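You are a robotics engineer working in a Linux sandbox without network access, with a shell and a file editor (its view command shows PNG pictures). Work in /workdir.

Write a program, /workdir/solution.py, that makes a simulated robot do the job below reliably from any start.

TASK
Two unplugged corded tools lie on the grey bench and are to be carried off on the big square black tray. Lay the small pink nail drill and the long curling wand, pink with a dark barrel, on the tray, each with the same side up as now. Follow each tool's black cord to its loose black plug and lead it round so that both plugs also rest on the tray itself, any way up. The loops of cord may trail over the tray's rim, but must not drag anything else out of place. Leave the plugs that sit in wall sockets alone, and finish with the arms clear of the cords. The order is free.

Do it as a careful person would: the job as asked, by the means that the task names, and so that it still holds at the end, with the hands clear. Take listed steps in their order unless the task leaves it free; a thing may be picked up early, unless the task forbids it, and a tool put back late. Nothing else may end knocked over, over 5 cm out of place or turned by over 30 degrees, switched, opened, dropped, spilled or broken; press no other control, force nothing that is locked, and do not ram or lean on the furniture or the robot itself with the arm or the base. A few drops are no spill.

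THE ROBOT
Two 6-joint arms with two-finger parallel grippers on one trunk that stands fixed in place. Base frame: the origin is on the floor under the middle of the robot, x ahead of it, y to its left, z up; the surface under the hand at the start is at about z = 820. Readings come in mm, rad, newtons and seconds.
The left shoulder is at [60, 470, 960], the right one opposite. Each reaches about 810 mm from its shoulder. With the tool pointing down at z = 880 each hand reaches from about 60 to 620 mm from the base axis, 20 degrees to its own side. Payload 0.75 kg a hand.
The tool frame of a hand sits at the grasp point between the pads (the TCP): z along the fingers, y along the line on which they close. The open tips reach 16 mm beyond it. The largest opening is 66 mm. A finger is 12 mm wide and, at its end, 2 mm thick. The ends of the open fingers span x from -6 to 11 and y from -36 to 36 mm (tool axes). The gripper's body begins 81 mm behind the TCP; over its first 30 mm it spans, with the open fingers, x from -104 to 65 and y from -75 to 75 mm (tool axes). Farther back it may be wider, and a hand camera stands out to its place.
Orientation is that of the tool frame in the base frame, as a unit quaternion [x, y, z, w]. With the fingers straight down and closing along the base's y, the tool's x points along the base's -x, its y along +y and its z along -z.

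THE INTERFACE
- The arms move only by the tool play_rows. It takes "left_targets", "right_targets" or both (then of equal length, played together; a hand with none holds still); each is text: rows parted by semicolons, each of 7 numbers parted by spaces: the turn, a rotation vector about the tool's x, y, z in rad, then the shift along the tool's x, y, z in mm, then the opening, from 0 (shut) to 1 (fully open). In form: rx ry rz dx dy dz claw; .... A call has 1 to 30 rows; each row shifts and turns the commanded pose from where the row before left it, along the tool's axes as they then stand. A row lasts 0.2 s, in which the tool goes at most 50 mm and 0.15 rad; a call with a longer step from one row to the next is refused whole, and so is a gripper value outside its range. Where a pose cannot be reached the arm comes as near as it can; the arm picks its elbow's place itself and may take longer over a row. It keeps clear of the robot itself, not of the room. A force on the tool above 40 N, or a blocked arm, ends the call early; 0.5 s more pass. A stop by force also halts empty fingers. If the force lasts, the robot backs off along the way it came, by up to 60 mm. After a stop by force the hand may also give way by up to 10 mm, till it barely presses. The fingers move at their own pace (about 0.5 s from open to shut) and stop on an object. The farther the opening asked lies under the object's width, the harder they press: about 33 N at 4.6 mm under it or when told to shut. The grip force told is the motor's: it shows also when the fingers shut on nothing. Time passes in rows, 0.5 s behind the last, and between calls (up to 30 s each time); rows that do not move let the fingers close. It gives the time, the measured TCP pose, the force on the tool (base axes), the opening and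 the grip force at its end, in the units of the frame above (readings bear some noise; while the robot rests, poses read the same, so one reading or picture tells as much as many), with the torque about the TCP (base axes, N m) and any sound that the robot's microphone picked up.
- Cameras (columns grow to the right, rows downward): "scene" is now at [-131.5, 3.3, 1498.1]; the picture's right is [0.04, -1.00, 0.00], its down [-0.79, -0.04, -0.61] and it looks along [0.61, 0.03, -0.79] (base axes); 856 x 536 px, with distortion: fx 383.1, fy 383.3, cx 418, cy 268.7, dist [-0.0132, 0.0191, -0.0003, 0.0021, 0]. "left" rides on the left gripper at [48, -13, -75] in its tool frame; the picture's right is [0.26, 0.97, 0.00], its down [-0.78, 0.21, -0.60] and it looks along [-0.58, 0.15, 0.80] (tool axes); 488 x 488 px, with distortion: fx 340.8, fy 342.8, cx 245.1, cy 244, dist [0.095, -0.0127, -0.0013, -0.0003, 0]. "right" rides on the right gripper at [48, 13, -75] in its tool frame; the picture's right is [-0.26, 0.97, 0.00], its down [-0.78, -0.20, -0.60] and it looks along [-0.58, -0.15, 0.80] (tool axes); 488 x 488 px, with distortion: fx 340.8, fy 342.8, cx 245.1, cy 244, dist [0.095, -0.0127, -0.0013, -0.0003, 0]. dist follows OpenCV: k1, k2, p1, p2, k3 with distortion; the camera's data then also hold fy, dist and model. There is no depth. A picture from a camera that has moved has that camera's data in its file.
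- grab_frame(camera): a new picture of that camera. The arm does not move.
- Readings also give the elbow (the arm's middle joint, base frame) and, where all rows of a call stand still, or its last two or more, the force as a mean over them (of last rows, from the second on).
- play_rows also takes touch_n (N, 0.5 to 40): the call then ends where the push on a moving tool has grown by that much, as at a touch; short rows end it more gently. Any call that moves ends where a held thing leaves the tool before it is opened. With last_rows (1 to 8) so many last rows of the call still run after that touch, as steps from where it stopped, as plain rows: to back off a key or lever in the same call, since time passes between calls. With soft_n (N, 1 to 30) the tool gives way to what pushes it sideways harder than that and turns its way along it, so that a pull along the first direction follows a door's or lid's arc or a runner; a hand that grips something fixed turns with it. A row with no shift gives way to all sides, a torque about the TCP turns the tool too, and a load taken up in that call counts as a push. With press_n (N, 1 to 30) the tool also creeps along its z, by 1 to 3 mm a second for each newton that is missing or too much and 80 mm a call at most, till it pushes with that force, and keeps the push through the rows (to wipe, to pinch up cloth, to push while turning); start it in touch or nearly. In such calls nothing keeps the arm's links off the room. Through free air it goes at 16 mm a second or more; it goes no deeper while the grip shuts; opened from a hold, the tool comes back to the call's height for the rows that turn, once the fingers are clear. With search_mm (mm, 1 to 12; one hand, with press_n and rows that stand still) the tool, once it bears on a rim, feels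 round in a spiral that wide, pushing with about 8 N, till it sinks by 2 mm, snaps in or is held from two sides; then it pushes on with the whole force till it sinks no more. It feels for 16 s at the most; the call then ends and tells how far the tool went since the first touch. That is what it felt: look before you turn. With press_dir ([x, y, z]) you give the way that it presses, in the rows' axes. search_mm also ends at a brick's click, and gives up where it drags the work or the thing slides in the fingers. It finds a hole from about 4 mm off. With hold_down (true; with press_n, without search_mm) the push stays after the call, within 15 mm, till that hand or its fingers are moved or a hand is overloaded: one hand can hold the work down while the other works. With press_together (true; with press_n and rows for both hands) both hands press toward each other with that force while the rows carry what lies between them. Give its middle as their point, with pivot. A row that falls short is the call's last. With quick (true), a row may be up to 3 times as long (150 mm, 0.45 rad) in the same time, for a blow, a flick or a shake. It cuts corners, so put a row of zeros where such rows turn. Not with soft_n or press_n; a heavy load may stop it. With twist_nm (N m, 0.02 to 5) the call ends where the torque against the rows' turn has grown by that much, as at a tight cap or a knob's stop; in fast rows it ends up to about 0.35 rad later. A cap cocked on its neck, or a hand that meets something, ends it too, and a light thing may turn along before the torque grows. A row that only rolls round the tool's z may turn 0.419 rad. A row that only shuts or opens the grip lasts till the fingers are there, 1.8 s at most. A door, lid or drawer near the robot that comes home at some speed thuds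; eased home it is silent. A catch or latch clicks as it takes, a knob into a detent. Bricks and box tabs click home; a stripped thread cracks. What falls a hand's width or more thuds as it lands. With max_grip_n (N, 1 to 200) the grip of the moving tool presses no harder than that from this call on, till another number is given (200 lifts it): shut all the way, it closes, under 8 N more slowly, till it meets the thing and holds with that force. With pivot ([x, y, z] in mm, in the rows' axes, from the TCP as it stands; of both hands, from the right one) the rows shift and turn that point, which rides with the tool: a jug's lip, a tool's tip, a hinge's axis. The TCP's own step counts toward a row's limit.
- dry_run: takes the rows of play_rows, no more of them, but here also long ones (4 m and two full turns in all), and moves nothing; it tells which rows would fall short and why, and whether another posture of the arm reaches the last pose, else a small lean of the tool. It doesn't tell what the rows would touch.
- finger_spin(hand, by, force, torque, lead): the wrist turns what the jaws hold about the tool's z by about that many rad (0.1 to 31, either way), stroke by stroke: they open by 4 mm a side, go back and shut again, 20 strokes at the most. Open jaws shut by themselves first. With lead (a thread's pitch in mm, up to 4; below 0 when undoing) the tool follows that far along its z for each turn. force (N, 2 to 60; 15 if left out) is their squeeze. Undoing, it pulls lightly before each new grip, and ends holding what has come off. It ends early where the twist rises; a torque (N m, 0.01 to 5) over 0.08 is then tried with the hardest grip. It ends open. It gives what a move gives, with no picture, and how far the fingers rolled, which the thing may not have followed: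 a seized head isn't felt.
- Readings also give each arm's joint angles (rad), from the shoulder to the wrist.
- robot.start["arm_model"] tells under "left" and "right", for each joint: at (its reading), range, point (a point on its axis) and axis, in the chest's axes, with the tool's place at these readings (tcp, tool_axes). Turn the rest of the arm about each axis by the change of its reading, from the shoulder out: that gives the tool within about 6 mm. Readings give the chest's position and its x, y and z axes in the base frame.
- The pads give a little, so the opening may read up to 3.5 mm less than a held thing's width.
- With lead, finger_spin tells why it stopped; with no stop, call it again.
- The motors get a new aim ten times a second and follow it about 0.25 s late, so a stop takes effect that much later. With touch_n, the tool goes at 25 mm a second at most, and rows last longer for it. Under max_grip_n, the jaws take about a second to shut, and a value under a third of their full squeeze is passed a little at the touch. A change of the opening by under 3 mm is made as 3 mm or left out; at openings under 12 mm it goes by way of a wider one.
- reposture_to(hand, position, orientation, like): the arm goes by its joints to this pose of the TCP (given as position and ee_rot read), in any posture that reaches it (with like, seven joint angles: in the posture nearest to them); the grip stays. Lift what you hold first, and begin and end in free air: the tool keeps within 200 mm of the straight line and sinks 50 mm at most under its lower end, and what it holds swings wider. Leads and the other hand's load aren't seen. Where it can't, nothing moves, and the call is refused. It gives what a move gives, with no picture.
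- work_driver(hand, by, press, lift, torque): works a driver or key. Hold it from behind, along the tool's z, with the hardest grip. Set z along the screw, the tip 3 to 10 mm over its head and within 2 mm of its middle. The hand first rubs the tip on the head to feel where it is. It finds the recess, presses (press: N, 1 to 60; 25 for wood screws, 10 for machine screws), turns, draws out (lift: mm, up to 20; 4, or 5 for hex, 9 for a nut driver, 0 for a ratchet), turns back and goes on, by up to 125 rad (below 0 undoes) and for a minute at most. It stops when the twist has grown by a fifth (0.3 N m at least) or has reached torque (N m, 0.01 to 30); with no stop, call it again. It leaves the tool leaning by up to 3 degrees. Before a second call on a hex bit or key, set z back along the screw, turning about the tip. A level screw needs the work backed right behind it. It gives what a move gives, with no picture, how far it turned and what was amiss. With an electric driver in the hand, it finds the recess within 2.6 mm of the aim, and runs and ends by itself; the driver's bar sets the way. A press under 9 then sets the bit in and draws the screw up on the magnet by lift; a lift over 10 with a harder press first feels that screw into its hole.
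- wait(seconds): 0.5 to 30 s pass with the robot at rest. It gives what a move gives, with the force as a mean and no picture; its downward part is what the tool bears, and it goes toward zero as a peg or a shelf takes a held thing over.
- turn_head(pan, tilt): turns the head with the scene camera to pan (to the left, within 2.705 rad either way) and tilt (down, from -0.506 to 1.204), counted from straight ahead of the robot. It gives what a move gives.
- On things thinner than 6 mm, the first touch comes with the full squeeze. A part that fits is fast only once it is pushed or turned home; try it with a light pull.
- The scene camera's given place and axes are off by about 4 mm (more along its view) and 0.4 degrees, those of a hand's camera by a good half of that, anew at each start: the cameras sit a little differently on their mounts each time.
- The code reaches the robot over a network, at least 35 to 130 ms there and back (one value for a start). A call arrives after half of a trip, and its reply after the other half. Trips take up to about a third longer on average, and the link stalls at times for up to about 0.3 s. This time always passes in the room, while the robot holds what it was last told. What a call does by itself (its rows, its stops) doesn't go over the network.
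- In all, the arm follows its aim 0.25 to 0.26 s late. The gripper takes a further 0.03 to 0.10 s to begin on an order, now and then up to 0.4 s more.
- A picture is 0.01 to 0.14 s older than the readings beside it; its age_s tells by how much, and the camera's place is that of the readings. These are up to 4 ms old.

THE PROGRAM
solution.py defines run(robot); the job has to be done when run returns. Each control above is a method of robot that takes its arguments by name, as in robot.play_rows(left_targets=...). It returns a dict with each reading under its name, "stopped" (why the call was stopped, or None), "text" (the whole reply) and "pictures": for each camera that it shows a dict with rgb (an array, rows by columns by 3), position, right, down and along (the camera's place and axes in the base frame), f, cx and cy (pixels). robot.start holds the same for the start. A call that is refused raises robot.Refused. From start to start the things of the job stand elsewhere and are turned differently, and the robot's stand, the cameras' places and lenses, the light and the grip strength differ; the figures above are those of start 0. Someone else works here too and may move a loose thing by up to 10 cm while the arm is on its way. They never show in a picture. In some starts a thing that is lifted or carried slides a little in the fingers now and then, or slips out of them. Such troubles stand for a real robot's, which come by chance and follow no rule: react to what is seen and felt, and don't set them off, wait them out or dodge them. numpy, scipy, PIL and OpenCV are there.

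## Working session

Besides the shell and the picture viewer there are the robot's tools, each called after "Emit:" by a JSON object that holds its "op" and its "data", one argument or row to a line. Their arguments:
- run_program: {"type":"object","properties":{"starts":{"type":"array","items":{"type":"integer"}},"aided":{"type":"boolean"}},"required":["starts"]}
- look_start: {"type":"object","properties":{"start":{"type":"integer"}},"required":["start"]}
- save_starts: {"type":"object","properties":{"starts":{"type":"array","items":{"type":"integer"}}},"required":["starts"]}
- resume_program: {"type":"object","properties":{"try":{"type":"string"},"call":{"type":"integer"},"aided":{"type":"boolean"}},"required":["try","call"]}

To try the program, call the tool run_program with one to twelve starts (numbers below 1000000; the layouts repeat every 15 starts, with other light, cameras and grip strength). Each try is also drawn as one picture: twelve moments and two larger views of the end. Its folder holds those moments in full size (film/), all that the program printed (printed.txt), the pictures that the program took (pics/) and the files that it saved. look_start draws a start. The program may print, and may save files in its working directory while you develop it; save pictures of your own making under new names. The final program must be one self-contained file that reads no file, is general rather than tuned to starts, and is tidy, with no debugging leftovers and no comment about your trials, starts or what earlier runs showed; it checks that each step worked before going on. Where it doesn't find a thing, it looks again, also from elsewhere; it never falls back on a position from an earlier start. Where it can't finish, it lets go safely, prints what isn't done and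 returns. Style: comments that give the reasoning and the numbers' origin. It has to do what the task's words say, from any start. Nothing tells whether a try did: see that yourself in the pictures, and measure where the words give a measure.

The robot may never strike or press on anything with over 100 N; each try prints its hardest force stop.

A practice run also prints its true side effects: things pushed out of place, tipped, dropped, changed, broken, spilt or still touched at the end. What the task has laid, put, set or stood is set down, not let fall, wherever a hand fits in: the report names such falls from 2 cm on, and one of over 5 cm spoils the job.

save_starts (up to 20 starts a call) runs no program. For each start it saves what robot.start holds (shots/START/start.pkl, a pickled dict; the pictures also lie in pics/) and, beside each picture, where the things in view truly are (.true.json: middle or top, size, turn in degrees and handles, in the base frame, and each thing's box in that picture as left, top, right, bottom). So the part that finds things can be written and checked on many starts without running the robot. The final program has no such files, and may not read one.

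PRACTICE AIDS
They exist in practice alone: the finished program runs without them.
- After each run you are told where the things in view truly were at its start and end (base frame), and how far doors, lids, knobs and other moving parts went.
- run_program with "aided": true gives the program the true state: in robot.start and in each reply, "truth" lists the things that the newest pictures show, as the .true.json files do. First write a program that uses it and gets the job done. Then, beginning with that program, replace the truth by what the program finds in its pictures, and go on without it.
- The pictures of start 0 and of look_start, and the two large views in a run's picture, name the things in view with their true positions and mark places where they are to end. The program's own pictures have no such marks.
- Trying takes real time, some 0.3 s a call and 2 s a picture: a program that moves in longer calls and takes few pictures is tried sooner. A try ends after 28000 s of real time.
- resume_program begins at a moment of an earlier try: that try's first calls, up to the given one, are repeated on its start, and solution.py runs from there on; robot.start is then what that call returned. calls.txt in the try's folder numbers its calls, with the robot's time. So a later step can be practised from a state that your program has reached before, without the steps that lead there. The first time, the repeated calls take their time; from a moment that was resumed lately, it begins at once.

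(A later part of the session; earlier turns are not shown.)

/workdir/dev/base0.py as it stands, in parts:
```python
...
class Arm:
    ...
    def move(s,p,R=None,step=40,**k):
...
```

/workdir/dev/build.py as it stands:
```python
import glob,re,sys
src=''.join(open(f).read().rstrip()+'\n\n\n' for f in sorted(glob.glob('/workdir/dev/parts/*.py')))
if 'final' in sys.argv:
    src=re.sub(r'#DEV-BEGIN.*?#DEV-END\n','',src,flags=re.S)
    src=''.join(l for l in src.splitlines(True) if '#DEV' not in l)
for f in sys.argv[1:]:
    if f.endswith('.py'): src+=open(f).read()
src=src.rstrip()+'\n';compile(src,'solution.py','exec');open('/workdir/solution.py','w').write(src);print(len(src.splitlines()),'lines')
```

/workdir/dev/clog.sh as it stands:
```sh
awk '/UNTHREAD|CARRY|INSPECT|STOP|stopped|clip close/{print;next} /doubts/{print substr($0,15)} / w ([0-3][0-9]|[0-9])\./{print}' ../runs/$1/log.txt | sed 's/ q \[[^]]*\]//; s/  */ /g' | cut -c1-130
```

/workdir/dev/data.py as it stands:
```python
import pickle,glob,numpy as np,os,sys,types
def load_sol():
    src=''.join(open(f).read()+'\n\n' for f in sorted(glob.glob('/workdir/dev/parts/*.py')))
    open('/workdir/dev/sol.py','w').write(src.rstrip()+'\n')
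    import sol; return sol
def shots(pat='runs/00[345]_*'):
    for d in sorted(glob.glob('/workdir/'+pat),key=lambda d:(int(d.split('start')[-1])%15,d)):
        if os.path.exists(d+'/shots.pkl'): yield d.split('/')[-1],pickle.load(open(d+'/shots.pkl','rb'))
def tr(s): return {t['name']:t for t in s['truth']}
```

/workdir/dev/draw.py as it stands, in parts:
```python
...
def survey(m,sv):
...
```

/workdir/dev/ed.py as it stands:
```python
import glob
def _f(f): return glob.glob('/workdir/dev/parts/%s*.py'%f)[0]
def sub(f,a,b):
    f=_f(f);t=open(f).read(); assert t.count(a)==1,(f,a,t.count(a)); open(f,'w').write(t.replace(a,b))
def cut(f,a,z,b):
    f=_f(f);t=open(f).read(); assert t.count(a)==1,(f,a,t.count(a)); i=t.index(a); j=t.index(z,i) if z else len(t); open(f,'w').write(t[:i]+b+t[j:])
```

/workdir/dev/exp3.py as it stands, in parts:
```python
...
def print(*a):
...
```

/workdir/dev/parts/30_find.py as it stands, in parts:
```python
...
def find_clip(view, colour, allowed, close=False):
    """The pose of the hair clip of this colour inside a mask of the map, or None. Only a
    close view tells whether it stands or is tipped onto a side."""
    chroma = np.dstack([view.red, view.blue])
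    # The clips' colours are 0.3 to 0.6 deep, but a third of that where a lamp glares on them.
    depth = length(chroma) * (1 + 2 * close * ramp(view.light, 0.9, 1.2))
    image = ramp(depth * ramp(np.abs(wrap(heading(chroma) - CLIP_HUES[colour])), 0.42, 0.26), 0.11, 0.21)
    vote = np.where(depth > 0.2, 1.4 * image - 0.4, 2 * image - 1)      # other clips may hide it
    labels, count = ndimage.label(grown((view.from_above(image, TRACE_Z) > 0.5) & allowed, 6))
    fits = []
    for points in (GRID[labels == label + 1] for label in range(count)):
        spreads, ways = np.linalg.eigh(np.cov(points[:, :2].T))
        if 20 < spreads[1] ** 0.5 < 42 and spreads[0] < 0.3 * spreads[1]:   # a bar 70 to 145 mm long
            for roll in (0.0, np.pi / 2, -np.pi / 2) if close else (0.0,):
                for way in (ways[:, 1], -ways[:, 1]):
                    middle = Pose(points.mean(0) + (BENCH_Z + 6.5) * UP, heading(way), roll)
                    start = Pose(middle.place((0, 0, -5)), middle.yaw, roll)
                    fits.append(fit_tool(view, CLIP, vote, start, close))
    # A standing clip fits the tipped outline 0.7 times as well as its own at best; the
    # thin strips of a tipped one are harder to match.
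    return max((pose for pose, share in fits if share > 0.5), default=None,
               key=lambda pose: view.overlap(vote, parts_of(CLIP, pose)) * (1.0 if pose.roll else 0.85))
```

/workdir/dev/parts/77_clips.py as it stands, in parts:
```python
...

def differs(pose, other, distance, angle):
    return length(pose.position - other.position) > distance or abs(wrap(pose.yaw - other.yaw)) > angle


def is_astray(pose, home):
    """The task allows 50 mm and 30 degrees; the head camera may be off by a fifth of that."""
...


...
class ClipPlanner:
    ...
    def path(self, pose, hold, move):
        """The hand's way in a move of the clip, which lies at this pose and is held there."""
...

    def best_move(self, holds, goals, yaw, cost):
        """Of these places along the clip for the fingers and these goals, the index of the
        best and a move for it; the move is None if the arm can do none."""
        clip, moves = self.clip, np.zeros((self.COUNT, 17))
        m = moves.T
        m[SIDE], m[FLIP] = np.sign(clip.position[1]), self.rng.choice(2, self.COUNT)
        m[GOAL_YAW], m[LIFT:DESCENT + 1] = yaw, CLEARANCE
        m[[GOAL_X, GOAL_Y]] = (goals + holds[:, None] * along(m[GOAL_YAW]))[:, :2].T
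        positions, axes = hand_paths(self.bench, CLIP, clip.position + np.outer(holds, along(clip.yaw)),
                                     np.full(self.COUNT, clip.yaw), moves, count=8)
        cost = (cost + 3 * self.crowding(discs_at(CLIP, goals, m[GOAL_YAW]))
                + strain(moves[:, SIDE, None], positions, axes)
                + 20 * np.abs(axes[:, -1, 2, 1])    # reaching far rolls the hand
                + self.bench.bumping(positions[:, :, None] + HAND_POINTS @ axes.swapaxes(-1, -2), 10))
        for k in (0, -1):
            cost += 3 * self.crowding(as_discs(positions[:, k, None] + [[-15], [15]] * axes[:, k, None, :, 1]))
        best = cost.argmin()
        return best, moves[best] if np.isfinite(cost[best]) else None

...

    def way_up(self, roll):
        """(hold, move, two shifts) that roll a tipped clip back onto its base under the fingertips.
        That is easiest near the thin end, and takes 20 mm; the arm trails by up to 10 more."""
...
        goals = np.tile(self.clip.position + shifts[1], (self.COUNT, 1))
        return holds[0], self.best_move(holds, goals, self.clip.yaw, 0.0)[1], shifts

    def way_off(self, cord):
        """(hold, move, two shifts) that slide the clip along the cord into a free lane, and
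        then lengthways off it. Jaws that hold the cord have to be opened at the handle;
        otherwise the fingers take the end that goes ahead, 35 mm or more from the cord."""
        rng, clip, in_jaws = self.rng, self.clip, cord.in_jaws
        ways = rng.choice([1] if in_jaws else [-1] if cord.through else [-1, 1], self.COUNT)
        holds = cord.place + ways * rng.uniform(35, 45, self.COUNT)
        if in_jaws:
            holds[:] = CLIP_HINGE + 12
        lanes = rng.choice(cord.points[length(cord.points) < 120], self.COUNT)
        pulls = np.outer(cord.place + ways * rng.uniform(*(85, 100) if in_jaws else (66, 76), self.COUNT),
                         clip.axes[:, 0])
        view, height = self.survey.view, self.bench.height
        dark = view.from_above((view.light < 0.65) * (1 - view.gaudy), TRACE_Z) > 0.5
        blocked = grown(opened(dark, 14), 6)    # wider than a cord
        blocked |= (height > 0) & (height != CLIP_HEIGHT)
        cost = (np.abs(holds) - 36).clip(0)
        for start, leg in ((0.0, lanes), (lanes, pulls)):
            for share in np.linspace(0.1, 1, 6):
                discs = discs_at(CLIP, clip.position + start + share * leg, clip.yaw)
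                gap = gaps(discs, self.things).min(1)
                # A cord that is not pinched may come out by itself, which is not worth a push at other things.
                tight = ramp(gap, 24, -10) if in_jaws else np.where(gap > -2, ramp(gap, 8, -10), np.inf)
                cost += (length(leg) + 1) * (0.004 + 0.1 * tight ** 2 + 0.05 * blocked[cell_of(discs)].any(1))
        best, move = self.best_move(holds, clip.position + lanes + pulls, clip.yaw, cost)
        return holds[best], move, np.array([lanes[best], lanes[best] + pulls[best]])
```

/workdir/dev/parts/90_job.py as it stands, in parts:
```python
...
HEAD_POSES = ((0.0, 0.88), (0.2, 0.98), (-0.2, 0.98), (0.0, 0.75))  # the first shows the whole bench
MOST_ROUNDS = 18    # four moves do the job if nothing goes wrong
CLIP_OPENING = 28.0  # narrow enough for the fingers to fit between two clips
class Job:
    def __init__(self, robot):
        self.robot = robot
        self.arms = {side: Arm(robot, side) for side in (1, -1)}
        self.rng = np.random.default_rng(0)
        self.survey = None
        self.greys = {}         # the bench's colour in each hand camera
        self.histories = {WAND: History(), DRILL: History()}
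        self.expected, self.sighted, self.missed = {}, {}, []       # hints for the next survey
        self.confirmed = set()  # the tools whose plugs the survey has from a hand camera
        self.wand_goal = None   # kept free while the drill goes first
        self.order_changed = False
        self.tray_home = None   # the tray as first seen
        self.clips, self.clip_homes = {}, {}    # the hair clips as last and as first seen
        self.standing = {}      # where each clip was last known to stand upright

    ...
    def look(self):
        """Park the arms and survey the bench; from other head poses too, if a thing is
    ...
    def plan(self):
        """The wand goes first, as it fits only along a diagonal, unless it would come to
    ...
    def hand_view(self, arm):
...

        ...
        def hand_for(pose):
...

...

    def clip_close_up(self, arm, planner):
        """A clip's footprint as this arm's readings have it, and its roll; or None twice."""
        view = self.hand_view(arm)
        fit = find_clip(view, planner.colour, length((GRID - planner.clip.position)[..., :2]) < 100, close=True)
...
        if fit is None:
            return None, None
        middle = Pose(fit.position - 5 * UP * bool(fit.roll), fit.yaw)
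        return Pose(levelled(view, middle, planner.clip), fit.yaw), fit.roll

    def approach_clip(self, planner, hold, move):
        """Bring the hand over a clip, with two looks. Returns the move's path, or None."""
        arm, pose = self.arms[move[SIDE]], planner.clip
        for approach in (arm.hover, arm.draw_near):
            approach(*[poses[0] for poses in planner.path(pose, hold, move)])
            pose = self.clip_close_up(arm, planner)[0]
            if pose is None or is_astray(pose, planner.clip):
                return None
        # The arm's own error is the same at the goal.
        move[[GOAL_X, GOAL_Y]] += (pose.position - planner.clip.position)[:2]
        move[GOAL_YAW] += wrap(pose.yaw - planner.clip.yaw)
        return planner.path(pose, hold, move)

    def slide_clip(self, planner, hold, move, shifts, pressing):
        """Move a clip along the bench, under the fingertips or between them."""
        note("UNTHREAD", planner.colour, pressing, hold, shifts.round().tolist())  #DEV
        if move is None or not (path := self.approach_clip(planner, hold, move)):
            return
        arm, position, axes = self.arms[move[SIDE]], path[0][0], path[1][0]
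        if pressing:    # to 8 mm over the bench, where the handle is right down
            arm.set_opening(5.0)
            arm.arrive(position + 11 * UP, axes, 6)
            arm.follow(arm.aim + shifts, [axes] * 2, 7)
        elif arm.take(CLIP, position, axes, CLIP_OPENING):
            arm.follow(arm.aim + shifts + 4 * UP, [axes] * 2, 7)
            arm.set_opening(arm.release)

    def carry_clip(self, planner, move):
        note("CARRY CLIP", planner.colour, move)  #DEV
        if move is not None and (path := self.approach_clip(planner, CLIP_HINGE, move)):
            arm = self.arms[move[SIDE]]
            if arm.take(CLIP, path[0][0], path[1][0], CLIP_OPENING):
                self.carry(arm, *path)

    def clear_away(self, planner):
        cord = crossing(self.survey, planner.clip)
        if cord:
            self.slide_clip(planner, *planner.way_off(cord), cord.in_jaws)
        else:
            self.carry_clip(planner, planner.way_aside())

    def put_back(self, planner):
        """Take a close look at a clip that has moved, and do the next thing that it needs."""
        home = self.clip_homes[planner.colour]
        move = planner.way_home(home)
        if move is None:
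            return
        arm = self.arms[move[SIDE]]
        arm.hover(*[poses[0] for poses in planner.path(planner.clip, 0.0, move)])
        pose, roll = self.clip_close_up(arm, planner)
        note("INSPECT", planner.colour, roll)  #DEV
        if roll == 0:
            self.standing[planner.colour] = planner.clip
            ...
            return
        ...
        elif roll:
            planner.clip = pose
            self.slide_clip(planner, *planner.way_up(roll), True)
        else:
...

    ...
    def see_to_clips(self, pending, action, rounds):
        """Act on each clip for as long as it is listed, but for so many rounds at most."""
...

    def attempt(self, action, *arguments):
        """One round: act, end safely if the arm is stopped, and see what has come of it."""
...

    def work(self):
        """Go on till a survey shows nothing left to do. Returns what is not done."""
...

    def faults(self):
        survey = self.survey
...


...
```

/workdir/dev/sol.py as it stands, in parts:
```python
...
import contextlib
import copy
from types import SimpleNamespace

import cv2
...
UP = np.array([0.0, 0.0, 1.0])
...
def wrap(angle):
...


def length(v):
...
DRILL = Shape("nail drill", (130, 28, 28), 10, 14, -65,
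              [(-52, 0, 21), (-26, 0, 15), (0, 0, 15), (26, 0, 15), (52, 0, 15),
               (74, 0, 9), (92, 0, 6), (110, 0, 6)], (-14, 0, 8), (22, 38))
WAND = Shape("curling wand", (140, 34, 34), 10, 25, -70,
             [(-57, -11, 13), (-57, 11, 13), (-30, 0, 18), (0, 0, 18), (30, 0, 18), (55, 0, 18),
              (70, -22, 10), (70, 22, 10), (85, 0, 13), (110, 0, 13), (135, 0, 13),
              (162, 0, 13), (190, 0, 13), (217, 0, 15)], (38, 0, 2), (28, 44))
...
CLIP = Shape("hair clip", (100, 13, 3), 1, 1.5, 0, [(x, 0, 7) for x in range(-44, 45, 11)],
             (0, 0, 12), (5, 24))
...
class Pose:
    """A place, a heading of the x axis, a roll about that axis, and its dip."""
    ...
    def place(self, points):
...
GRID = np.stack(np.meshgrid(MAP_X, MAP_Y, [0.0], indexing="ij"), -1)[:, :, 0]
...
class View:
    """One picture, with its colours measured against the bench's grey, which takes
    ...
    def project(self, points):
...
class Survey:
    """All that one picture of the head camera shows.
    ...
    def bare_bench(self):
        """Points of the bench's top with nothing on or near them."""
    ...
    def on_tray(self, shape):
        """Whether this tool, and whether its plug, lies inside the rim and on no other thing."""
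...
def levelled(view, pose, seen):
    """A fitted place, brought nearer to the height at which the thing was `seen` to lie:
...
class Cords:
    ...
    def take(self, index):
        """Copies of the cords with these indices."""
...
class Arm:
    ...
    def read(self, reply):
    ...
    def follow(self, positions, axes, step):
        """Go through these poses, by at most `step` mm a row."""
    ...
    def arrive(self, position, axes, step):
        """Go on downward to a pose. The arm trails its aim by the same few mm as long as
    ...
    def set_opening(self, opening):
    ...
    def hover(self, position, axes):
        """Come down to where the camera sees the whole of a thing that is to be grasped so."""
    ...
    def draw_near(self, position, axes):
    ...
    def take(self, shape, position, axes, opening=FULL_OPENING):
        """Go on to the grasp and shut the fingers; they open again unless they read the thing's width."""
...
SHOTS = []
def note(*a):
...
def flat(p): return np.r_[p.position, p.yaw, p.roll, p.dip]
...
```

```bash
cd /workdir/dev; for s in 9 12; do sh clog.sh 034_start$s | grep -v '^\[' | grep -B2 -A6 'UNTHREAD press' | cut -c1-100; done; grep -n 'N$\|force' ../runs/034_start9/log.txt | cut -c1-250 | head
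```

```text
clip close 11 [ 9.04 4.72 14.5 0.17 1.57 0. ]
INSPECT 1.57
UNTHREAD press
clip close 12 [ 1.01 1.54 10.2 0. 1.57 0. ]
clip close 13 None
clip close 15 [ 8.93 8.46 11. 0.16 1.57 0. ]
INSPECT 1.57
UNTHREAD lean
clip close 16 [ -1.82 -10.5 8.6 -0.01 1.57 0. ]
--
clip close 19 [ 8.4 7.45 10. 0.17 1.57 0. ]
INSPECT 1.57
UNTHREAD press
clip close 20 [-2.06 -1.75 3.5 0.01 1.57 0. ]
clip close 21 [-4.48 -0.36 0. 0. 1.57 0. ]
 left 146.90 [468. 491. 874.] [ 2.1 -0.9 3.8] F [3.9, -0.4, 6.6] w 0.00 
 left 148.70 [466. 492. 841.] [ 3.9 -0.7 8.2] F [-0.8, -1.4, 10.5] w 0.00 
 left 149.80 [477. 496. 841.] [-1.1 -1.2 2.8] F [-15.0, -1.7, 3.3] w 0.00 
 left 151.30 [488. 500. 841.] [-1.7 -1.3 3.1] F [-15.5, -1.1, 2.4] w 0.00 
--
clip close 40 [ 5.96 -0.54 14. 0.11 1.57 0. ]
INSPECT 1.57
UNTHREAD press
clip close 41 [ 1.09 1.31 10.4 0. 1.57 0. ]
clip close 42 [-0.29 -4.66 2.9 -0.01 1.57 0. ]
 left 298.90 [388. 491. 845.] [-8.6 6.1 36.5] F [-1.2, 0.6, 2.9] w 0.00 
 left 300.70 [383. 484. 811.] [-8.5 8. 39.1] F [2.6, 1.4, 6.5] w 0.00 
 left 301.90 [394. 481. 811.] [-12.7 7.2 35.2] F [-12.8, 0.3, 1.1] w 0.00 
 left 303.20 [406. 478. 811.] [-12.2 7. 35.4] F [-12.6, 0.3, 1.1] w 0.00 
clip close 7 [ 9.72 -4.29 14. 0.2 1.57 0. ]
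INSPECT 1.57
UNTHREAD press
clip close 8 [-3.43 -2.82 -0.6 -0.01 1.57 0. ]
clip close 9 [-4.99 2.36 0.9 0. 1.57 0. ]
 left 53.90 [474. 588. 874.] [ 0.9 -1.4 5.1] F [4.1, 0.9, 5.4] w 0.00 
 left 55.60 [473. 594. 841.] [ 2.3 -1.4 6.9] F [3.5, -0.3, 6.8] w 0.00 
 left 56.80 [485. 597. 841.] [-1.5 -2.2 2.8] F [-14.8, -4.6, 1.0] w 0.00 
 left 58.10 [496. 600. 841.] [-1.9 -1.5 2.2] F [-15.9, -4.8, 0.6] w 0.00 
--
clip close 20 [ 1.27 -6.62 8.5 -0. -1.57 0. ]
INSPECT -1.57
UNTHREAD press
clip close 21 [-3.51 0.33 4.1 0.01 -1.57 0. ]
clip close 22 None
clip close 24 [ 2.18 -4.99 8. -0. -1.57 0. ]
INSPECT -1.57
UNTHREAD lean
clip close 25 [-5.94 -0.27 -2.7 -0.04 -1.57 0. ]
--
clip close 28 [ 1.1 -4.22 9.5 -0.02 -1.57 0. ]
INSPECT -1.57
UNTHREAD press
clip close 29 [-1.14 3.92 15.2 0.01 -1.57 0. ]
clip close 30 None
clip close 32 [ 1.78 -3.18 8. -0.02 -1.57 0. ]
INSPECT -1.57
UNTHREAD lean
clip close 33 [-5.19 -1.46 -1.2 -0.04 -1.57 0. ]
--
clip close 36 [ 0.74 -4.83 7.5 -0.03 -1.57 0. ]
INSPECT -1.57
UNTHREAD press
clip close 37 [-2.47 1.14 7. 0.01 -1.57 0. ]
clip close 38 None
clip close 40 [ 2.12 -3.06 8.5 -0.04 -1.57 0. ]
INSPECT -1.57
UNTHREAD lean
clip close 41 [-6.6 -0.77 -3.4 -0.04 -1.57 0. ]
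--
clip close 44 [ 5.74 -4.49 8. 0.03 -1.57 0. ]
INSPECT -1.57
UNTHREAD press
clip close 45 [-11.12 -3.4 10.8 0.01 -1.57 0. ]
clip close 46 [-12.53 3.01 8.8 0.02 -1.57 0. ]
 left 291.10 [403. 597. 874.] [ 1.3 -0.1 6. ] F [-2.8, -2.7, 1.7] w 0.00 
 left 292.90 [400. 603. 841.] [ 3. -0. 8.1] F [1.9, -0.3, 5.0] w 0.00 
 left 294.10 [389. 607. 841.] [2.4 0.1 2.4] F [12.2, 3.4, 4.8] w 0.00 
 left 295.60 [378. 611. 841.] [-0.6 -1.1 -4.1] F [13.3, 4.6, -4.8] w 0.00 
--
clip close 57 [ 6.36 -4.04 10. 0.06 -1.57 0. ]
INSPECT -1.57
UNTHREAD press
clip close 58 [-3.96 -1.24 1.5 0.01 -1.57 0. ]
clip close 59 None
82:    left 120.50 [444. 498. 827.] [ 4.3  2.6 17. ] F [2.7, -0.2, -0.1] w 27.80 q [-0.01  0.13  0.    2.36 -1.09  0.14  2.85] stopped in row 3 (left hand): the force on the tool passed its limit at 47 N (the readings are from after the stop); the co
```

```bash
cd /workdir/dev && cat > e1.py <<'E'
from ed import *
sub('30','''        if 20 < spreads[1] ** 0.5 < 42 and spreads[0] < 0.3 * spreads[1]:   # a bar 70 to 145 mm long
''','''        bar = 20 < spreads[1] ** 0.5 < 42 and spreads[0] < 0.3 * spreads[1]     # 70 to 145 mm long
        if bar or close and spreads[1] ** 0.5 > 13:     # half of it may be out of a close view
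''')
cut('77','    def way_up','    def way_off','''    def way_up(self, roll):
        """A slide that rolls a tipped clip back onto its base. The shut fingertips drag that plate's
        upper edge beside the handle, where it stands free; anywhere else the clip would only skid."""
        holds, shifts = np.full(self.COUNT, 44.0), np.outer((12, 24), np.sign(roll) * self.clip.axes[:, 1])
        goals = np.tile(self.clip.position + shifts[1], (self.COUNT, 1))
        return Slide(holds[0], self.best_move(holds, goals, self.clip.yaw, 0.0)[1], shifts, 0.0)

''')
sub('77','''        """(hold, move, two shifts) that slide the clip along the cord into a free lane, and
        then lengthways off it.''','''        """A slide of the clip along the cord into a free lane, and then lengthways off it.
       ''')
sub('77','''        Jaws that hold the cord have to be opened at the handle;
        otherwise the fingers take the end that goes ahead, 35 mm or more from the cord."""''','''        Jaws that hold the cord have to be opened by a press on the handle; otherwise the
        fingers take the end that goes ahead, 35 mm or more from the cord."""''')
sub('77','''        return holds[best], move, np.array([lanes[best], lanes[best] + pulls[best]])''','''        return Slide(holds[best], move, np.array([lanes[best], lanes[best] + pulls[best]]), 5.0 if in_jaws else None)''')
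sub('77','''

def differs(''','''
# A move along the bench: the fingers' place along the clip, the hand's move, the shifts from
# where the clip lies, and the opening if the fingertips press on it rather than grip it.
Slide = namedtuple("Slide", "hold move shifts opening")


def differs(''')
sub('00','import copy\n','import copy\nfrom collections import namedtuple\n')
sub('77','''    def best_move(''','''    def hand_for(self, pose, hold, move):
        return [poses[0] for poses in self.path(pose, hold, move)]

    def best_move(''')
cut('90','    def clip_close_up','    def carry_clip','''    def clip_close_up(self, arm, planner):
        """A clip's footprint as this arm's readings have it, and its roll; or None twice."""
        view = self.hand_view(arm)
        fit = find_clip(view, planner.colour, length((GRID - planner.clip.position)[..., :2]) < 100, close=True)
        note("clip close", len(SHOTS) - 1, fit and flat(fit) - flat(planner.clip))  #DEV
        if fit is None:
            return None, None
        raised = 5 * abs(np.sin(fit.roll)) * UP     # a base plate on edge has its middle 5 mm higher
        return Pose(levelled(view, fit, Pose(planner.clip.position + raised, 0)) - raised, fit.yaw), fit.roll

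    def approach_clip(self, planner, hold, move):
        """Bring the hand over a clip, with two looks. Returns the move's path, or None."""
        arm = self.arms[move[SIDE]]
        arm.hover(*planner.hand_for(planner.clip, hold, move))
        pose = self.clip_close_up(arm, planner)[0]
        if pose is None or is_astray(pose, planner.clip):
            return None
        arm.draw_near(*planner.hand_for(pose, hold, move))
        closer = self.clip_close_up(arm, planner)[0]
        if closer is not None and not differs(closer, pose, 14, 0.33):
            pose = closer
        # The arm's own error is the same at the goal.
        move[[GOAL_X, GOAL_Y]] += (pose.position - planner.clip.position)[:2]
        move[GOAL_YAW] += wrap(pose.yaw - planner.clip.yaw)
        return planner.path(pose, hold, move)

    def slide_clip(self, planner, slide):
        note("UNTHREAD", planner.colour, slide.opening, slide.hold, slide.shifts.round().tolist())  #DEV
        if slide.move is None or not (path := self.approach_clip(planner, slide.hold, slide.move)):
            return
        arm, position, axes = self.arms[slide.move[SIDE]], path[0][0], path[1][0]
        if slide.opening is not None:
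            arm.set_opening(slide.opening)
            arm.arrive(position + 11 * UP, axes, 6)     # 8 mm over the bench, where the handle is right down
            arm.follow(arm.aim + slide.shifts, [axes] * 2, 5)
        elif arm.take(CLIP, position, axes, CLIP_OPENING):
            arm.follow(arm.aim + slide.shifts + 4 * UP, [axes] * 2, 7)
            arm.set_opening(arm.release)

''')
t=open('parts/90_job.py').read().replace('*planner.way_off(cord), cord.in_jaws)','planner.way_off(cord))').replace('*planner.way_up(roll), True)','planner.way_up(roll))');open('parts/90_job.py','w').write(t)
cut('90','    def work(self)','    def faults','''    def fill_tray(self):
        """Go on till a survey shows nothing left to do."""
        while self.rounds_left:
            self.rounds_left -= 1
            planner, moves = self.plan()
            if len(moves):
                self.attempt(self.perform, planner, moves[0])
            elif all(self.survey.on_tray(WAND) + self.survey.on_tray(DRILL)):
                return

    def work(self):
        """Do the job and return what is not done."""
        self.look()
        self.see_to_clips(self.clips_in_the_way, self.clear_away, 4)
        for _ in range(2):      # freeing a clip from under a cord may pull at that cord's plug
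            self.fill_tray()
            self.see_to_clips(self.stray_clips, self.put_back, 5)
        return self.faults()

''')
sub('90','''        self.order_changed = False
''','''        self.order_changed = False
        self.rounds_left = MOST_ROUNDS
''')
sub('90','MOST_ROUNDS = 18 ','MOST_ROUNDS = 20 ')
E
python e1.py && python build.py && sed -n 1,12p parts/77_clips.py && grep -n -A5 'def way_off' parts/77_clips.py && cat > t44.py <<'E'
from data import *
m=load_sol()
for d,S in shots('runs/034*'):
    sv=m.Survey(S[0]['pic']);grey=m.View(S[1]['pic'],sv.bare_bench()).grey
    for i in ({'9':[12,13]}.get(d[-1]) or [21,22,29,30,37,38,58,59]):
        v=m.View(S[i]['pic'],sv.bare_bench(),grey);p=m.find_clip(v,'teal',m.GRID[...,1]>300,True)
        print(d,i,p and m.flat(p).round(2), p and v.project(p.place([(-50,0,0),(50,0,0)])).round().tolist())
E
python t44.py
```

```text
2333 lines
# ---------------------------------------------------------------- the hair clips
# A clip that a cord runs through would be carried off. It is slid off that cord and laid
# aside first, and put back at the end, like any clip that a cord has pushed or tipped.

# A move along the bench: the fingers' place along the clip, the hand's move, the shifts from
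# where the clip lies, and the opening if the fingertips press on it rather than grip it.
Slide = namedtuple("Slide", "hold move shifts opening")


def differs(pose, other, distance, angle):
    return length(pose.position - other.position) > distance or abs(wrap(pose.yaw - other.yaw)) > angle

115:    def way_off(self, cord):
116-        """A slide of the clip along the cord into a free lane, and then lengthways off it.
117-        Jaws that hold the cord have to be opened by a press on the handle; otherwise the
118-        fingers take the end that goes ahead, 35 mm or more from the cord."""
119-        rng, clip, in_jaws = self.rng, self.clip, cord.in_jaws
120-        ways = rng.choice([1] if in_jaws else [-1] if cord.through else [-1, 1], self.COUNT)
034_start9 12 [453.83 534.21 834.    -1.32   1.57   0.  ] [[279.0, -82.0], [224.0, 161.0]]
034_start9 13 [453.17 530.33 828.5   -1.34   1.57   0.  ] [[326.0, -255.0], [220.0, 172.0]]
034_start12 21 [467.12 617.48 827.    -2.14  -1.57   0.  ] [[278.0, -68.0], [224.0, 168.0]]
034_start12 22 [462.81 625.11 835.5   -2.13  -1.57   0.  ] [[332.0, -352.0], [222.0, 166.0]]
034_start12 29 [465.77 626.07 838.5   -2.23  -1.57   0.  ] [[287.0, -87.0], [225.0, 171.0]]
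034_start12 30 [460.33 630.14 838.5   -2.21  -1.57   0.  ] [[317.0, -315.0], [221.0, 167.0]]
034_start12 37 [458.64 629.09 832.5   -2.24  -1.57   0.  ] [[282.0, -73.0], [224.0, 171.0]]
034_start12 38 [453.63 635.24 837.    -2.22  -1.57   0.  ] [[324.0, -357.0], [220.0, 166.0]]
034_start12 58 [481.63 622.25 825.    -1.7   -1.57   0.  ] [[274.0, -73.0], [222.0, 166.0]]
034_start12 59 [474.83 629.27 840.    -1.66  -1.57   0.  ] [[325.0, -417.0], [223.0, 156.0]]
```

Emit:
{"op": "run_program", "data": {
  "starts": [214,223,221,229,238,236]
}}

```text
start 214: the program ran to its end; ended at 552 s after 252 calls; force stops 2, the hardest at 61 N; side effects: none; picture: runs/035_start214/film.png
truly, at the start (base frame, mm): nail drill middle [444.0, 230.0, 834.0], turned -18.0 degrees; serving tray middle [418.0, -17.0, 827.0], turned 171.0 degrees; curling wand middle [566.0, -336.0, 841.0], turned 88.0 degrees; curling wand plug middle [355.0, -335.0, 841.0], turned -47.0 degrees; nail drill plug middle [611.0, 242.0, 841.0], turned -133.0 degrees; nail drill switch middle [441.0, 230.0, 851.0], turned to -12.0 degrees (shut -12.0, open 12.0); curling wand cord middle [331.0, -199.0, 838.0]; curling wand switch middle [497.0, -334.0, 865.0], turned to -12.0 degrees (shut -12.0, open 12.0); nail drill bit middle [537.0, 199.0, 834.0], turned to -0.0 degrees (shut 0.0, open 360.0); colour mixer switch middle [654.0, 43.0, 841.0], turned to -12.0 degrees (shut -12.0, open 12.0); colour mixer paddle middle [712.0, 105.0, 1083.0], turned to 0.0 degrees (shut 0.0, open 360.0); nail drill cord middle [475.0, 440.0, 827.0]; sectioning clip lever middle [530.0, 445.0, 832.0], turned to -0.0 degrees (shut 0.0, open 30.0); colour scale tare button middle [554.0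, -530.0, 839.0], slid to -0.0 (shut 0.0, open 2.0); sectioning clip middle [530.0, 445.0, 821.0], turned -93.0 degrees; sectioning clip lever middle [558.0, 445.0, 832.0], turned to -0.0 degrees (shut 0.0, open 30.0)
truly, at the end (base frame, mm): nail drill middle [459.0, 55.0, 839.0], turned -37.0 degrees; serving tray middle [418.0, -17.0, 827.0], turned 172.0 degrees; curling wand middle [423.0, -11.0, 845.0], turned -145.0 degrees; curling wand plug middle [349.0, -86.0, 845.0], turned 130.0 degrees; nail drill plug middle [334.0, 11.0, 845.0], turned 175.0 degrees; sectioning clip lever middle [530.0, 445.0, 832.0], turned to -0.0 degrees (shut 0.0, open 30.0); sectioning clip lever middle [521.0, 569.0, 832.0], turned to -0.0 degrees (shut 0.0, open 30.0); sectioning clip middle [530.0, 445.0, 821.0], turned -93.0 degrees; colour scale tare button middle [554.0, -530.0, 839.0], slid to -0.0 (shut 0.0, open 2.0); sectioning clip middle [521.0, 569.0, 821.0], turned -93.0 degrees; sectioning clip lever middle [558.0, 445.0, 832.0], turned to -0.0 degrees (shut 0.0, open 30.0); sectioning clip middle [558.0, 445.0, 821.0], turned -91.0 degrees; sectioning clip lever middle [557.0, 571.0, 832.0], turned to -0.0 degrees (shut 0.0, open 30.0); curling wand cord middle [394.0, -207.0, 838.0]; sectioning clip middle [557.0, 571.0, 821.0], turned -84.0 degrees; nail drill cord middle [443.0, 216.0, 834.0]
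truly, parts that move: nail drill switch turns from -12 (shut) to 12 (open) degrees: -12 at the start, -12 to -12 on the way, -12 at the end; curling wand switch turns from -12 (shut) to 12 (open) degrees: -12 at the start, -12 to -12 on the way, -12 at the end; nail drill bit turns from 0 (shut) to 360 (open) degrees: -0 at the start, -0 to -0 on the way, -0 at the end; colour mixer switch turns from -12 (shut) to 12 (open) degrees: -12 at the start, -12 to -12 on the way, -12 at the end; colour mixer paddle turns from 0 (shut) to 360 (open) degrees: 0 at the start, 0 to 0 on the way, 0 at the end; sectioning clip lever turns from 0 (shut) to 30 (open) degrees: -0 at the start, -0 to -0 on the way, -0 at the end; colour scale tare button slides from 0 (shut) to 2 (open) mm: -0 at the start, -0 to -0 on the way, -0 at the end; sectioning clip lever turns from 0 (shut) to 30 (open) degrees: -0 at the start, -0 to -0 on the way, -0 at the end
Both tools and both plugs lie on the tray.

start 223: the program ran to its end; ended at 487 s after 229 calls; force stops 0; side effects: none; picture: runs/035_start223/film.png
truly, at the start (base frame, mm): nail drill middle [290.0, 289.0, 834.0], turned 155.0 degrees; serving tray middle [395.0, 33.0, 827.0], turned 3.0 degrees; curling wand middle [395.0, -295.0, 841.0], turned -173.0 degrees; curling wand plug middle [284.0, -254.0, 839.0], turned 28.0 degrees; nail drill plug middle [646.0, 369.0, 841.0], turned -107.0 degrees; curling wand switch middle [403.0, -364.0, 865.0], turned to -12.0 degrees (shut -12.0, open 12.0); nail drill switch middle [293.0, 288.0, 851.0], turned to -12.0 degrees (shut -12.0, open 12.0); nail drill bit middle [202.0, 330.0, 834.0], turned to 0.0 degrees (shut 0.0, open 360.0); nail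 drill cord middle [332.0, 397.0, 827.0]; colour mixer paddle middle [662.0, 155.0, 1083.0], turned to 0.0 degrees (shut 0.0, open 360.0); colour mixer switch middle [604.0, 93.0, 841.0], turned to -12.0 degrees (shut -12.0, open 12.0); colour scale tare button middle [504.0, -480.0, 839.0], slid to -0.0 (shut 0.0, open 2.0); colour scale middle [590.0, -425.0, 829.0], turned -90.0 degrees; curling wand cord middle [244.0, -484.0, 817.0]; developer pump middle [762.0, -245.0, 1023.0], slid to -0.0 (shut 0.0, open 14.0); red tint pump middle [762.0, -85.0, 1023.0], slid to -0.0 (shut 0.0, open 14.0)
truly, at the end (base frame, mm): nail drill middle [432.0, 140.0, 838.0], turned 177.0 degrees; serving tray middle [395.0, 33.0, 827.0], turned 3.0 degrees; curling wand middle [373.0, 36.0, 845.0], turned -141.0 degrees; curling wand plug middle [339.0, -67.0, 845.0], turned 39.0 degrees; nail drill plug middle [495.0, 12.0, 845.0], turned 176.0 degrees; sectioning clip lever middle [466.0, 484.0, 832.0], turned to -0.0 degrees (shut 0.0, open 30.0); sectioning clip middle [466.0, 484.0, 821.0], turned -91.0 degrees; colour scale tare button middle [504.0, -480.0, 839.0], slid to -0.0 (shut 0.0, open 2.0); sectioning clip lever middle [507.0, 493.0, 832.0], turned to -0.0 degrees (shut 0.0, open 30.0); sectioning clip middle [507.0, 493.0, 821.0], turned -87.0 degrees; sectioning clip lever middle [469.0, 615.0, 832.0], turned to -0.0 degrees (shut 0.0, open 30.0); curling wand cord middle [369.0, -252.0, 834.0]; sectioning clip middle [469.0, 616.0, 821.0], turned -103.0 degrees; sectioning clip lever middle [508.0, 614.0, 832.0], turned to -0.0 degrees (shut 0.0, open 30.0); sectioning clip middle [508.0, 614.0, 821.0], turned -85.0 degrees; colour scale middle [590.0,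 -425.0, 829.0], turned -90.0 degrees
truly, parts that move: curling wand switch turns from -12 (shut) to 12 (open) degrees: -12 at the start, -12 to -12 on the way, -12 at the end; nail drill switch turns from -12 (shut) to 12 (open) degrees: -12 at the start, -12 to -12 on the way, -12 at the end; nail drill bit turns from 0 (shut) to 360 (open) degrees: 0 at the start, 0 to 0 on the way, 0 at the end; colour mixer paddle turns from 0 (shut) to 360 (open) degrees: 0 at the start, 0 to 0 on the way, 0 at the end; colour mixer switch turns from -12 (shut) to 12 (open) degrees: -12 at the start, -12 to -12 on the way, -12 at the end; colour scale tare button slides from 0 (shut) to 2 (open) mm: -0 at the start, -0 to -0 on the way, -0 at the end; developer pump slides from 0 (shut) to 14 (open) mm: -0 at the start, -0 to -0 on the way, -0 at the end; red tint pump slides from 0 (shut) to 14 (open) mm: -0 at the start, -0 to -0 on the way, -0 at the end
Both tools and both plugs lie on the tray.

start 221: the program ran to its end; ended at 310 s after 131 calls; force stops 0; side effects: none; picture: runs/035_start221/film.png
truly, at the start (base frame, mm): nail drill middle [416.0, 317.0, 834.0], turned 95.0 degrees; serving tray middle [398.0, 46.0, 827.0], turned 173.0 degrees; curling wand middle [527.0, -258.0, 841.0], turned -90.0 degrees; curling wand plug middle [434.0, -334.0, 841.0], turned -91.0 degrees; nail drill plug middle [638.0, 377.0, 841.0], turned -170.0 degrees; nail drill switch middle [417.0, 314.0, 851.0], turned to -12.0 degrees (shut -12.0, open 12.0); nail drill bit middle [407.0, 415.0, 834.0], turned to -0.0 degrees (shut 0.0, open 360.0); colour mixer paddle middle [662.0, 155.0, 1083.0], turned to 0.0 degrees (shut 0.0, open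 360.0); colour mixer switch middle [604.0, 93.0, 841.0], turned to -12.0 degrees (shut -12.0, open 12.0); nail drill cord middle [395.0, 452.0, 828.0]; curling wand switch middle [596.0, -258.0, 865.0], turned to -12.0 degrees (shut -12.0, open 12.0); sectioning clip lever middle [480.0, 495.0, 832.0], turned to -0.0 degrees (shut 0.0, open 30.0); sectioning clip middle [480.0, 495.0, 821.0], turned -93.0 degrees; sectioning clip lever middle [508.0, 495.0, 832.0], turned to -0.0 degrees (shut 0.0, open 30.0); sectioning clip middle [508.0, 495.0, 821.0], turned -91.0 degrees
truly, at the end (base frame, mm): nail drill middle [358.0, 140.0, 838.0], turned 12.0 degrees; serving tray middle [396.0, 44.0, 827.0], turned 173.0 degrees; curling wand middle [390.0, 34.0, 845.0], turned -60.0 degrees; curling wand plug middle [439.0, -62.0, 845.0], turned -58.0 degrees; nail drill plug middle [318.0, 60.0, 845.0], turned 101.0 degrees; sectioning clip lever middle [480.0, 495.0, 832.0], turned to -0.0 degrees (shut 0.0, open 30.0); colour scale tare button middle [504.0, -480.0, 839.0], slid to -0.0 (shut 0.0, open 2.0); sectioning clip middle [480.0, 495.0, 821.0], turned -93.0 degrees; sectioning clip lever middle [508.0, 495.0, 832.0], turned to -0.0 degrees (shut 0.0, open 30.0); sectioning clip lever middle [464.0, 612.0, 832.0], turned to -0.0 degrees (shut 0.0, open 30.0); sectioning clip middle [508.0, 495.0, 821.0], turned -91.0 degrees; sectioning clip middle [464.0, 612.0, 821.0], turned -90.0 degrees; nail drill cord middle [412.0, 250.0, 835.0]; sectioning clip lever middle [500.0, 633.0, 832.0], turned to -0.0 degrees (shut 0.0, open 30.0); sectioning clip middle [500.0, 634.0, 821.0], turned -84.0 degrees; colour scale middle [590.0, -425.0, 829.0], turned -90.0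 degrees
truly, parts that move: nail drill switch turns from -12 (shut) to 12 (open) degrees: -12 at the start, -12 to -12 on the way, -12 at the end; nail drill bit turns from 0 (shut) to 360 (open) degrees: -0 at the start, -0 to -0 on the way, 0 at the end; colour mixer paddle turns from 0 (shut) to 360 (open) degrees: 0 at the start, 0 to 0 on the way, 0 at the end; colour mixer switch turns from -12 (shut) to 12 (open) degrees: -12 at the start, -12 to -12 on the way, -12 at the end; curling wand switch turns from -12 (shut) to 12 (open) degrees: -12 at the start, -12 to -12 on the way, -12 at the end; sectioning clip lever turns from 0 (shut) to 30 (open) degrees: -0 at the start, -0 to -0 on the way, -0 at the end; sectioning clip lever turns from 0 (shut) to 30 (open) degrees: -0 at the start, -0 to -0 on the way, -0 at the end; sectioning clip lever turns from 0 (shut) to 30 (open) degrees: -0 at the start, -0 to -0 on the way, -0 at the end
Both tools and both plugs lie on the tray.

start 229: the program ran to its end; ended at 406 s after 185 calls; force stops 0; side effects: none; picture: runs/035_start229/film.png
truly, at the start (base frame, mm): nail drill middle [444.0, 230.0, 834.0], turned -18.0 degrees; serving tray middle [418.0, -17.0, 827.0], turned 171.0 degrees; curling wand middle [566.0, -336.0, 841.0], turned 88.0 degrees; curling wand plug middle [355.0, -335.0, 841.0], turned -47.0 degrees; nail drill plug middle [611.0, 242.0, 841.0], turned -133.0 degrees; nail drill switch middle [441.0, 230.0, 851.0], turned to -12.0 degrees (shut -12.0, open 12.0); curling wand cord middle [331.0, -199.0, 838.0]; nail drill bit middle [537.0, 199.0, 834.0], turned to -0.0 degrees (shut 0.0, open 360.0); curling wand switch middle [497.0, -334.0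, 865.0], turned to -12.0 degrees (shut -12.0, open 12.0); colour mixer switch middle [654.0, 43.0, 841.0], turned to -12.0 degrees (shut -12.0, open 12.0); colour mixer paddle middle [712.0, 105.0, 1083.0], turned to 0.0 degrees (shut 0.0, open 360.0); nail drill cord middle [475.0, 440.0, 827.0]; sectioning clip lever middle [530.0, 445.0, 832.0], turned to -0.0 degrees (shut 0.0, open 30.0); sectioning clip middle [530.0, 445.0, 821.0], turned -93.0 degrees; sectioning clip lever middle [558.0, 445.0, 832.0], turned to -0.0 degrees (shut 0.0, open 30.0); sectioning clip middle [558.0, 445.0, 821.0], turned -91.0 degrees
truly, at the end (base frame, mm): nail drill middle [462.0, 44.0, 838.0], turned -39.0 degrees; serving tray middle [418.0, -17.0, 827.0], turned 172.0 degrees; curling wand middle [427.0, -19.0, 845.0], turned -142.0 degrees; curling wand plug middle [330.0, -79.0, 846.0], turned 130.0 degrees; nail drill plug middle [335.0, -4.0, 845.0], turned 180.0 degrees; sectioning clip lever middle [530.0, 445.0, 832.0], turned to -0.0 degrees (shut 0.0, open 30.0); colour scale tare button middle [554.0, -530.0, 839.0], slid to -0.0 (shut 0.0, open 2.0); sectioning clip middle [530.0, 445.0, 821.0], turned -93.0 degrees; sectioning clip lever middle [530.0, 565.0, 832.0], turned to -0.0 degrees (shut 0.0, open 30.0); sectioning clip lever middle [558.0, 445.0, 832.0], turned to -0.0 degrees (shut 0.0, open 30.0); sectioning clip middle [530.0, 565.0, 821.0], turned -92.0 degrees; sectioning clip middle [558.0, 445.0, 821.0], turned -91.0 degrees; sectioning clip lever middle [572.0, 563.0, 832.0], turned to -0.0 degrees (shut 0.0, open 30.0); curling wand cord middle [383.0, -194.0, 836.0]; sectioning clip middle [572.0, 563.0, 821.0], turned -88.0 degrees;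 nail drill cord middle [439.0, 206.0, 834.0]
truly, parts that move: nail drill switch turns from -12 (shut) to 12 (open) degrees: -12 at the start, -12 to -12 on the way, -12 at the end; nail drill bit turns from 0 (shut) to 360 (open) degrees: -0 at the start, -0 to -0 on the way, -0 at the end; curling wand switch turns from -12 (shut) to 12 (open) degrees: -12 at the start, -12 to -12 on the way, -12 at the end; colour mixer switch turns from -12 (shut) to 12 (open) degrees: -12 at the start, -12 to -12 on the way, -12 at the end; colour mixer paddle turns from 0 (shut) to 360 (open) degrees: 0 at the start, 0 to 0 on the way, 0 at the end; sectioning clip lever turns from 0 (shut) to 30 (open) degrees: -0 at the start, -0 to -0 on the way, -0 at the end; sectioning clip lever turns from 0 (shut) to 30 (open) degrees: -0 at the start, -0 to -0 on the way, -0 at the end; sectioning clip lever turns from 0 (shut) to 30 (open) degrees: -0 at the start, -0 to -0 on the way, -0 at the end
Both tools and both plugs lie on the tray.

start 238: the program ran to its end; ended at 395 s after 172 calls; force stops 0; side effects: none; picture: runs/035_start238/film.png
truly, at the start (base frame, mm): nail drill middle [290.0, 289.0, 834.0], turned 155.0 degrees; serving tray middle [395.0, 33.0, 827.0], turned 3.0 degrees; curling wand middle [395.0, -295.0, 841.0], turned -173.0 degrees; curling wand plug middle [284.0, -254.0, 839.0], turned 28.0 degrees; nail drill plug middle [646.0, 369.0, 841.0], turned -107.0 degrees; nail drill switch middle [293.0, 288.0, 851.0], turned to -12.0 degrees (shut -12.0, open 12.0); nail drill bit middle [202.0, 330.0, 834.0], turned to 0.0 degrees (shut 0.0, open 360.0); nail drill cord middle [332.0, 397.0, 827.0]; colour mixer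 paddle middle [662.0, 155.0, 1083.0], turned to 0.0 degrees (shut 0.0, open 360.0); curling wand switch middle [403.0, -364.0, 865.0], turned to -12.0 degrees (shut -12.0, open 12.0); colour mixer switch middle [604.0, 93.0, 841.0], turned to -12.0 degrees (shut -12.0, open 12.0); sectioning clip lever middle [480.0, 495.0, 832.0], turned to -0.0 degrees (shut 0.0, open 30.0)
truly, at the end (base frame, mm): nail drill middle [439.0, 139.0, 838.0], turned 172.0 degrees; serving tray middle [395.0, 33.0, 827.0], turned 3.0 degrees; curling wand middle [375.0, 36.0, 845.0], turned -140.0 degrees; curling wand plug middle [329.0, -64.0, 845.0], turned 38.0 degrees; nail drill plug middle [505.0, 24.0, 845.0], turned 170.0 degrees; sectioning clip lever middle [468.0, 486.0, 832.0], turned to -0.0 degrees (shut 0.0, open 30.0); sectioning clip middle [468.0, 486.0, 821.0], turned -92.0 degrees; colour scale tare button middle [504.0, -480.0, 839.0], slid to -0.0 (shut 0.0, open 2.0); sectioning clip lever middle [513.0, 494.0, 832.0], turned to -0.0 degrees (shut 0.0, open 30.0); sectioning clip middle [513.0, 494.0, 821.0], turned -85.0 degrees; sectioning clip lever middle [485.0, 604.0, 832.0], turned to -0.0 degrees (shut 0.0, open 30.0); curling wand cord middle [360.0, -248.0, 834.0]; sectioning clip middle [485.0, 605.0, 821.0], turned -87.0 degrees; sectioning clip lever middle [508.0, 614.0, 832.0], turned to -0.0 degrees (shut 0.0, open 30.0); sectioning clip middle [508.0, 614.0, 821.0], turned -85.0 degrees; colour scale middle [590.0, -425.0, 829.0], turned -90.0 degrees
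truly, parts that move: nail drill switch turns from -12 (shut) to 12 (open) degrees: -12 at the start, -12 to -12 on the way, -12 at the end; nail drill bit turns from 0 (shut) to 360 (open) degrees: 0 at the start, 0 to 0 on the way, -0 at the end; colour mixer paddle turns from 0 (shut) to 360 (open) degrees: 0 at the start, 0 to 0 on the way, 0 at the end; curling wand switch turns from -12 (shut) to 12 (open) degrees: -12 at the start, -12 to -12 on the way, -12 at the end; colour mixer switch turns from -12 (shut) to 12 (open) degrees: -12 at the start, -12 to -12 on the way, -12 at the end; sectioning clip lever turns from 0 (shut) to 30 (open) degrees: -0 at the start, -0 to -0 on the way, -0 at the end; sectioning clip lever turns from 0 (shut) to 30 (open) degrees: -0 at the start, -0 to -0 on the way, -0 at the end; sectioning clip lever turns from 0 (shut) to 30 (open) degrees: -0 at the start, -0 to -0 on the way, -0 at the end
Both tools and both plugs lie on the tray.

start 236: the program ran to its end; ended at 312 s after 132 calls; force stops 0; side effects: none; picture: runs/035_start236/film.png
truly, at the start (base frame, mm): nail drill middle [416.0, 317.0, 834.0], turned 95.0 degrees; serving tray middle [398.0, 46.0, 827.0], turned 173.0 degrees; curling wand middle [527.0, -258.0, 841.0], turned -90.0 degrees; curling wand plug middle [434.0, -334.0, 841.0], turned -91.0 degrees; nail drill plug middle [638.0, 377.0, 841.0], turned -170.0 degrees; nail drill switch middle [417.0, 314.0, 851.0], turned to -12.0 degrees (shut -12.0, open 12.0); colour mixer paddle middle [662.0, 155.0, 1083.0], turned to 0.0 degrees (shut 0.0, open 360.0); nail drill bit middle [407.0, 415.0, 834.0], turned to 0.0 degrees (shut 0.0, open 360.0); colour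 mixer switch middle [604.0, 93.0, 841.0], turned to -12.0 degrees (shut -12.0, open 12.0); nail drill cord middle [395.0, 452.0, 828.0]; curling wand switch middle [596.0, -258.0, 865.0], turned to -12.0 degrees (shut -12.0, open 12.0)
truly, at the end (base frame, mm): nail drill middle [371.0, 130.0, 838.0], turned 22.0 degrees; serving tray middle [396.0, 44.0, 827.0], turned 174.0 degrees; curling wand middle [388.0, 50.0, 845.0], turned -60.0 degrees; curling wand plug middle [440.0, -57.0, 845.0], turned -60.0 degrees; nail drill plug middle [489.0, 2.0, 845.0], turned 130.0 degrees; sectioning clip lever middle [480.0, 495.0, 832.0], turned to -0.0 degrees (shut 0.0, open 30.0); colour scale tare button middle [504.0, -480.0, 839.0], slid to -0.0 (shut 0.0, open 2.0); sectioning clip middle [480.0, 495.0, 821.0], turned -93.0 degrees; sectioning clip lever middle [508.0, 495.0, 832.0], turned to -0.0 degrees (shut 0.0, open 30.0); sectioning clip lever middle [464.0, 612.0, 832.0], turned to -0.0 degrees (shut 0.0, open 30.0); sectioning clip middle [508.0, 495.0, 821.0], turned -91.0 degrees; sectioning clip middle [464.0, 613.0, 821.0], turned -93.0 degrees; sectioning clip lever middle [505.0, 632.0, 832.0], turned to -0.0 degrees (shut 0.0, open 30.0); sectioning clip middle [505.0, 633.0, 821.0], turned -86.0 degrees; nail drill cord middle [451.0, 245.0, 836.0]; colour scale middle [590.0, -425.0, 829.0], turned -90.0 degrees
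truly, parts that move: nail drill switch turns from -12 (shut) to 12 (open) degrees: -12 at the start, -12 to -12 on the way, -12 at the end; colour mixer paddle turns from 0 (shut) to 360 (open) degrees: 0 at the start, 0 to 0 on the way, 0 at the end; nail drill bit turns from 0 (shut) to 360 (open) degrees: 0 at the start, 0 to 0 on the way, 0 at the end; colour mixer switch turns from -12 (shut) to 12 (open) degrees: -12 at the start, -12 to -12 on the way, -12 at the end; curling wand switch turns from -12 (shut) to 12 (open) degrees: -12 at the start, -12 to -12 on the way, -12 at the end; sectioning clip lever turns from 0 (shut) to 30 (open) degrees: -0 at the start, -0 to -0 on the way, -0 at the end; sectioning clip lever turns from 0 (shut) to 30 (open) degrees: -0 at the start, -0 to -0 on the way, -0 at the end; sectioning clip lever turns from 0 (shut) to 30 (open) degrees: -0 at the start, -0 to -0 on the way, -0 at the end
Both tools and both plugs lie on the tray.
```

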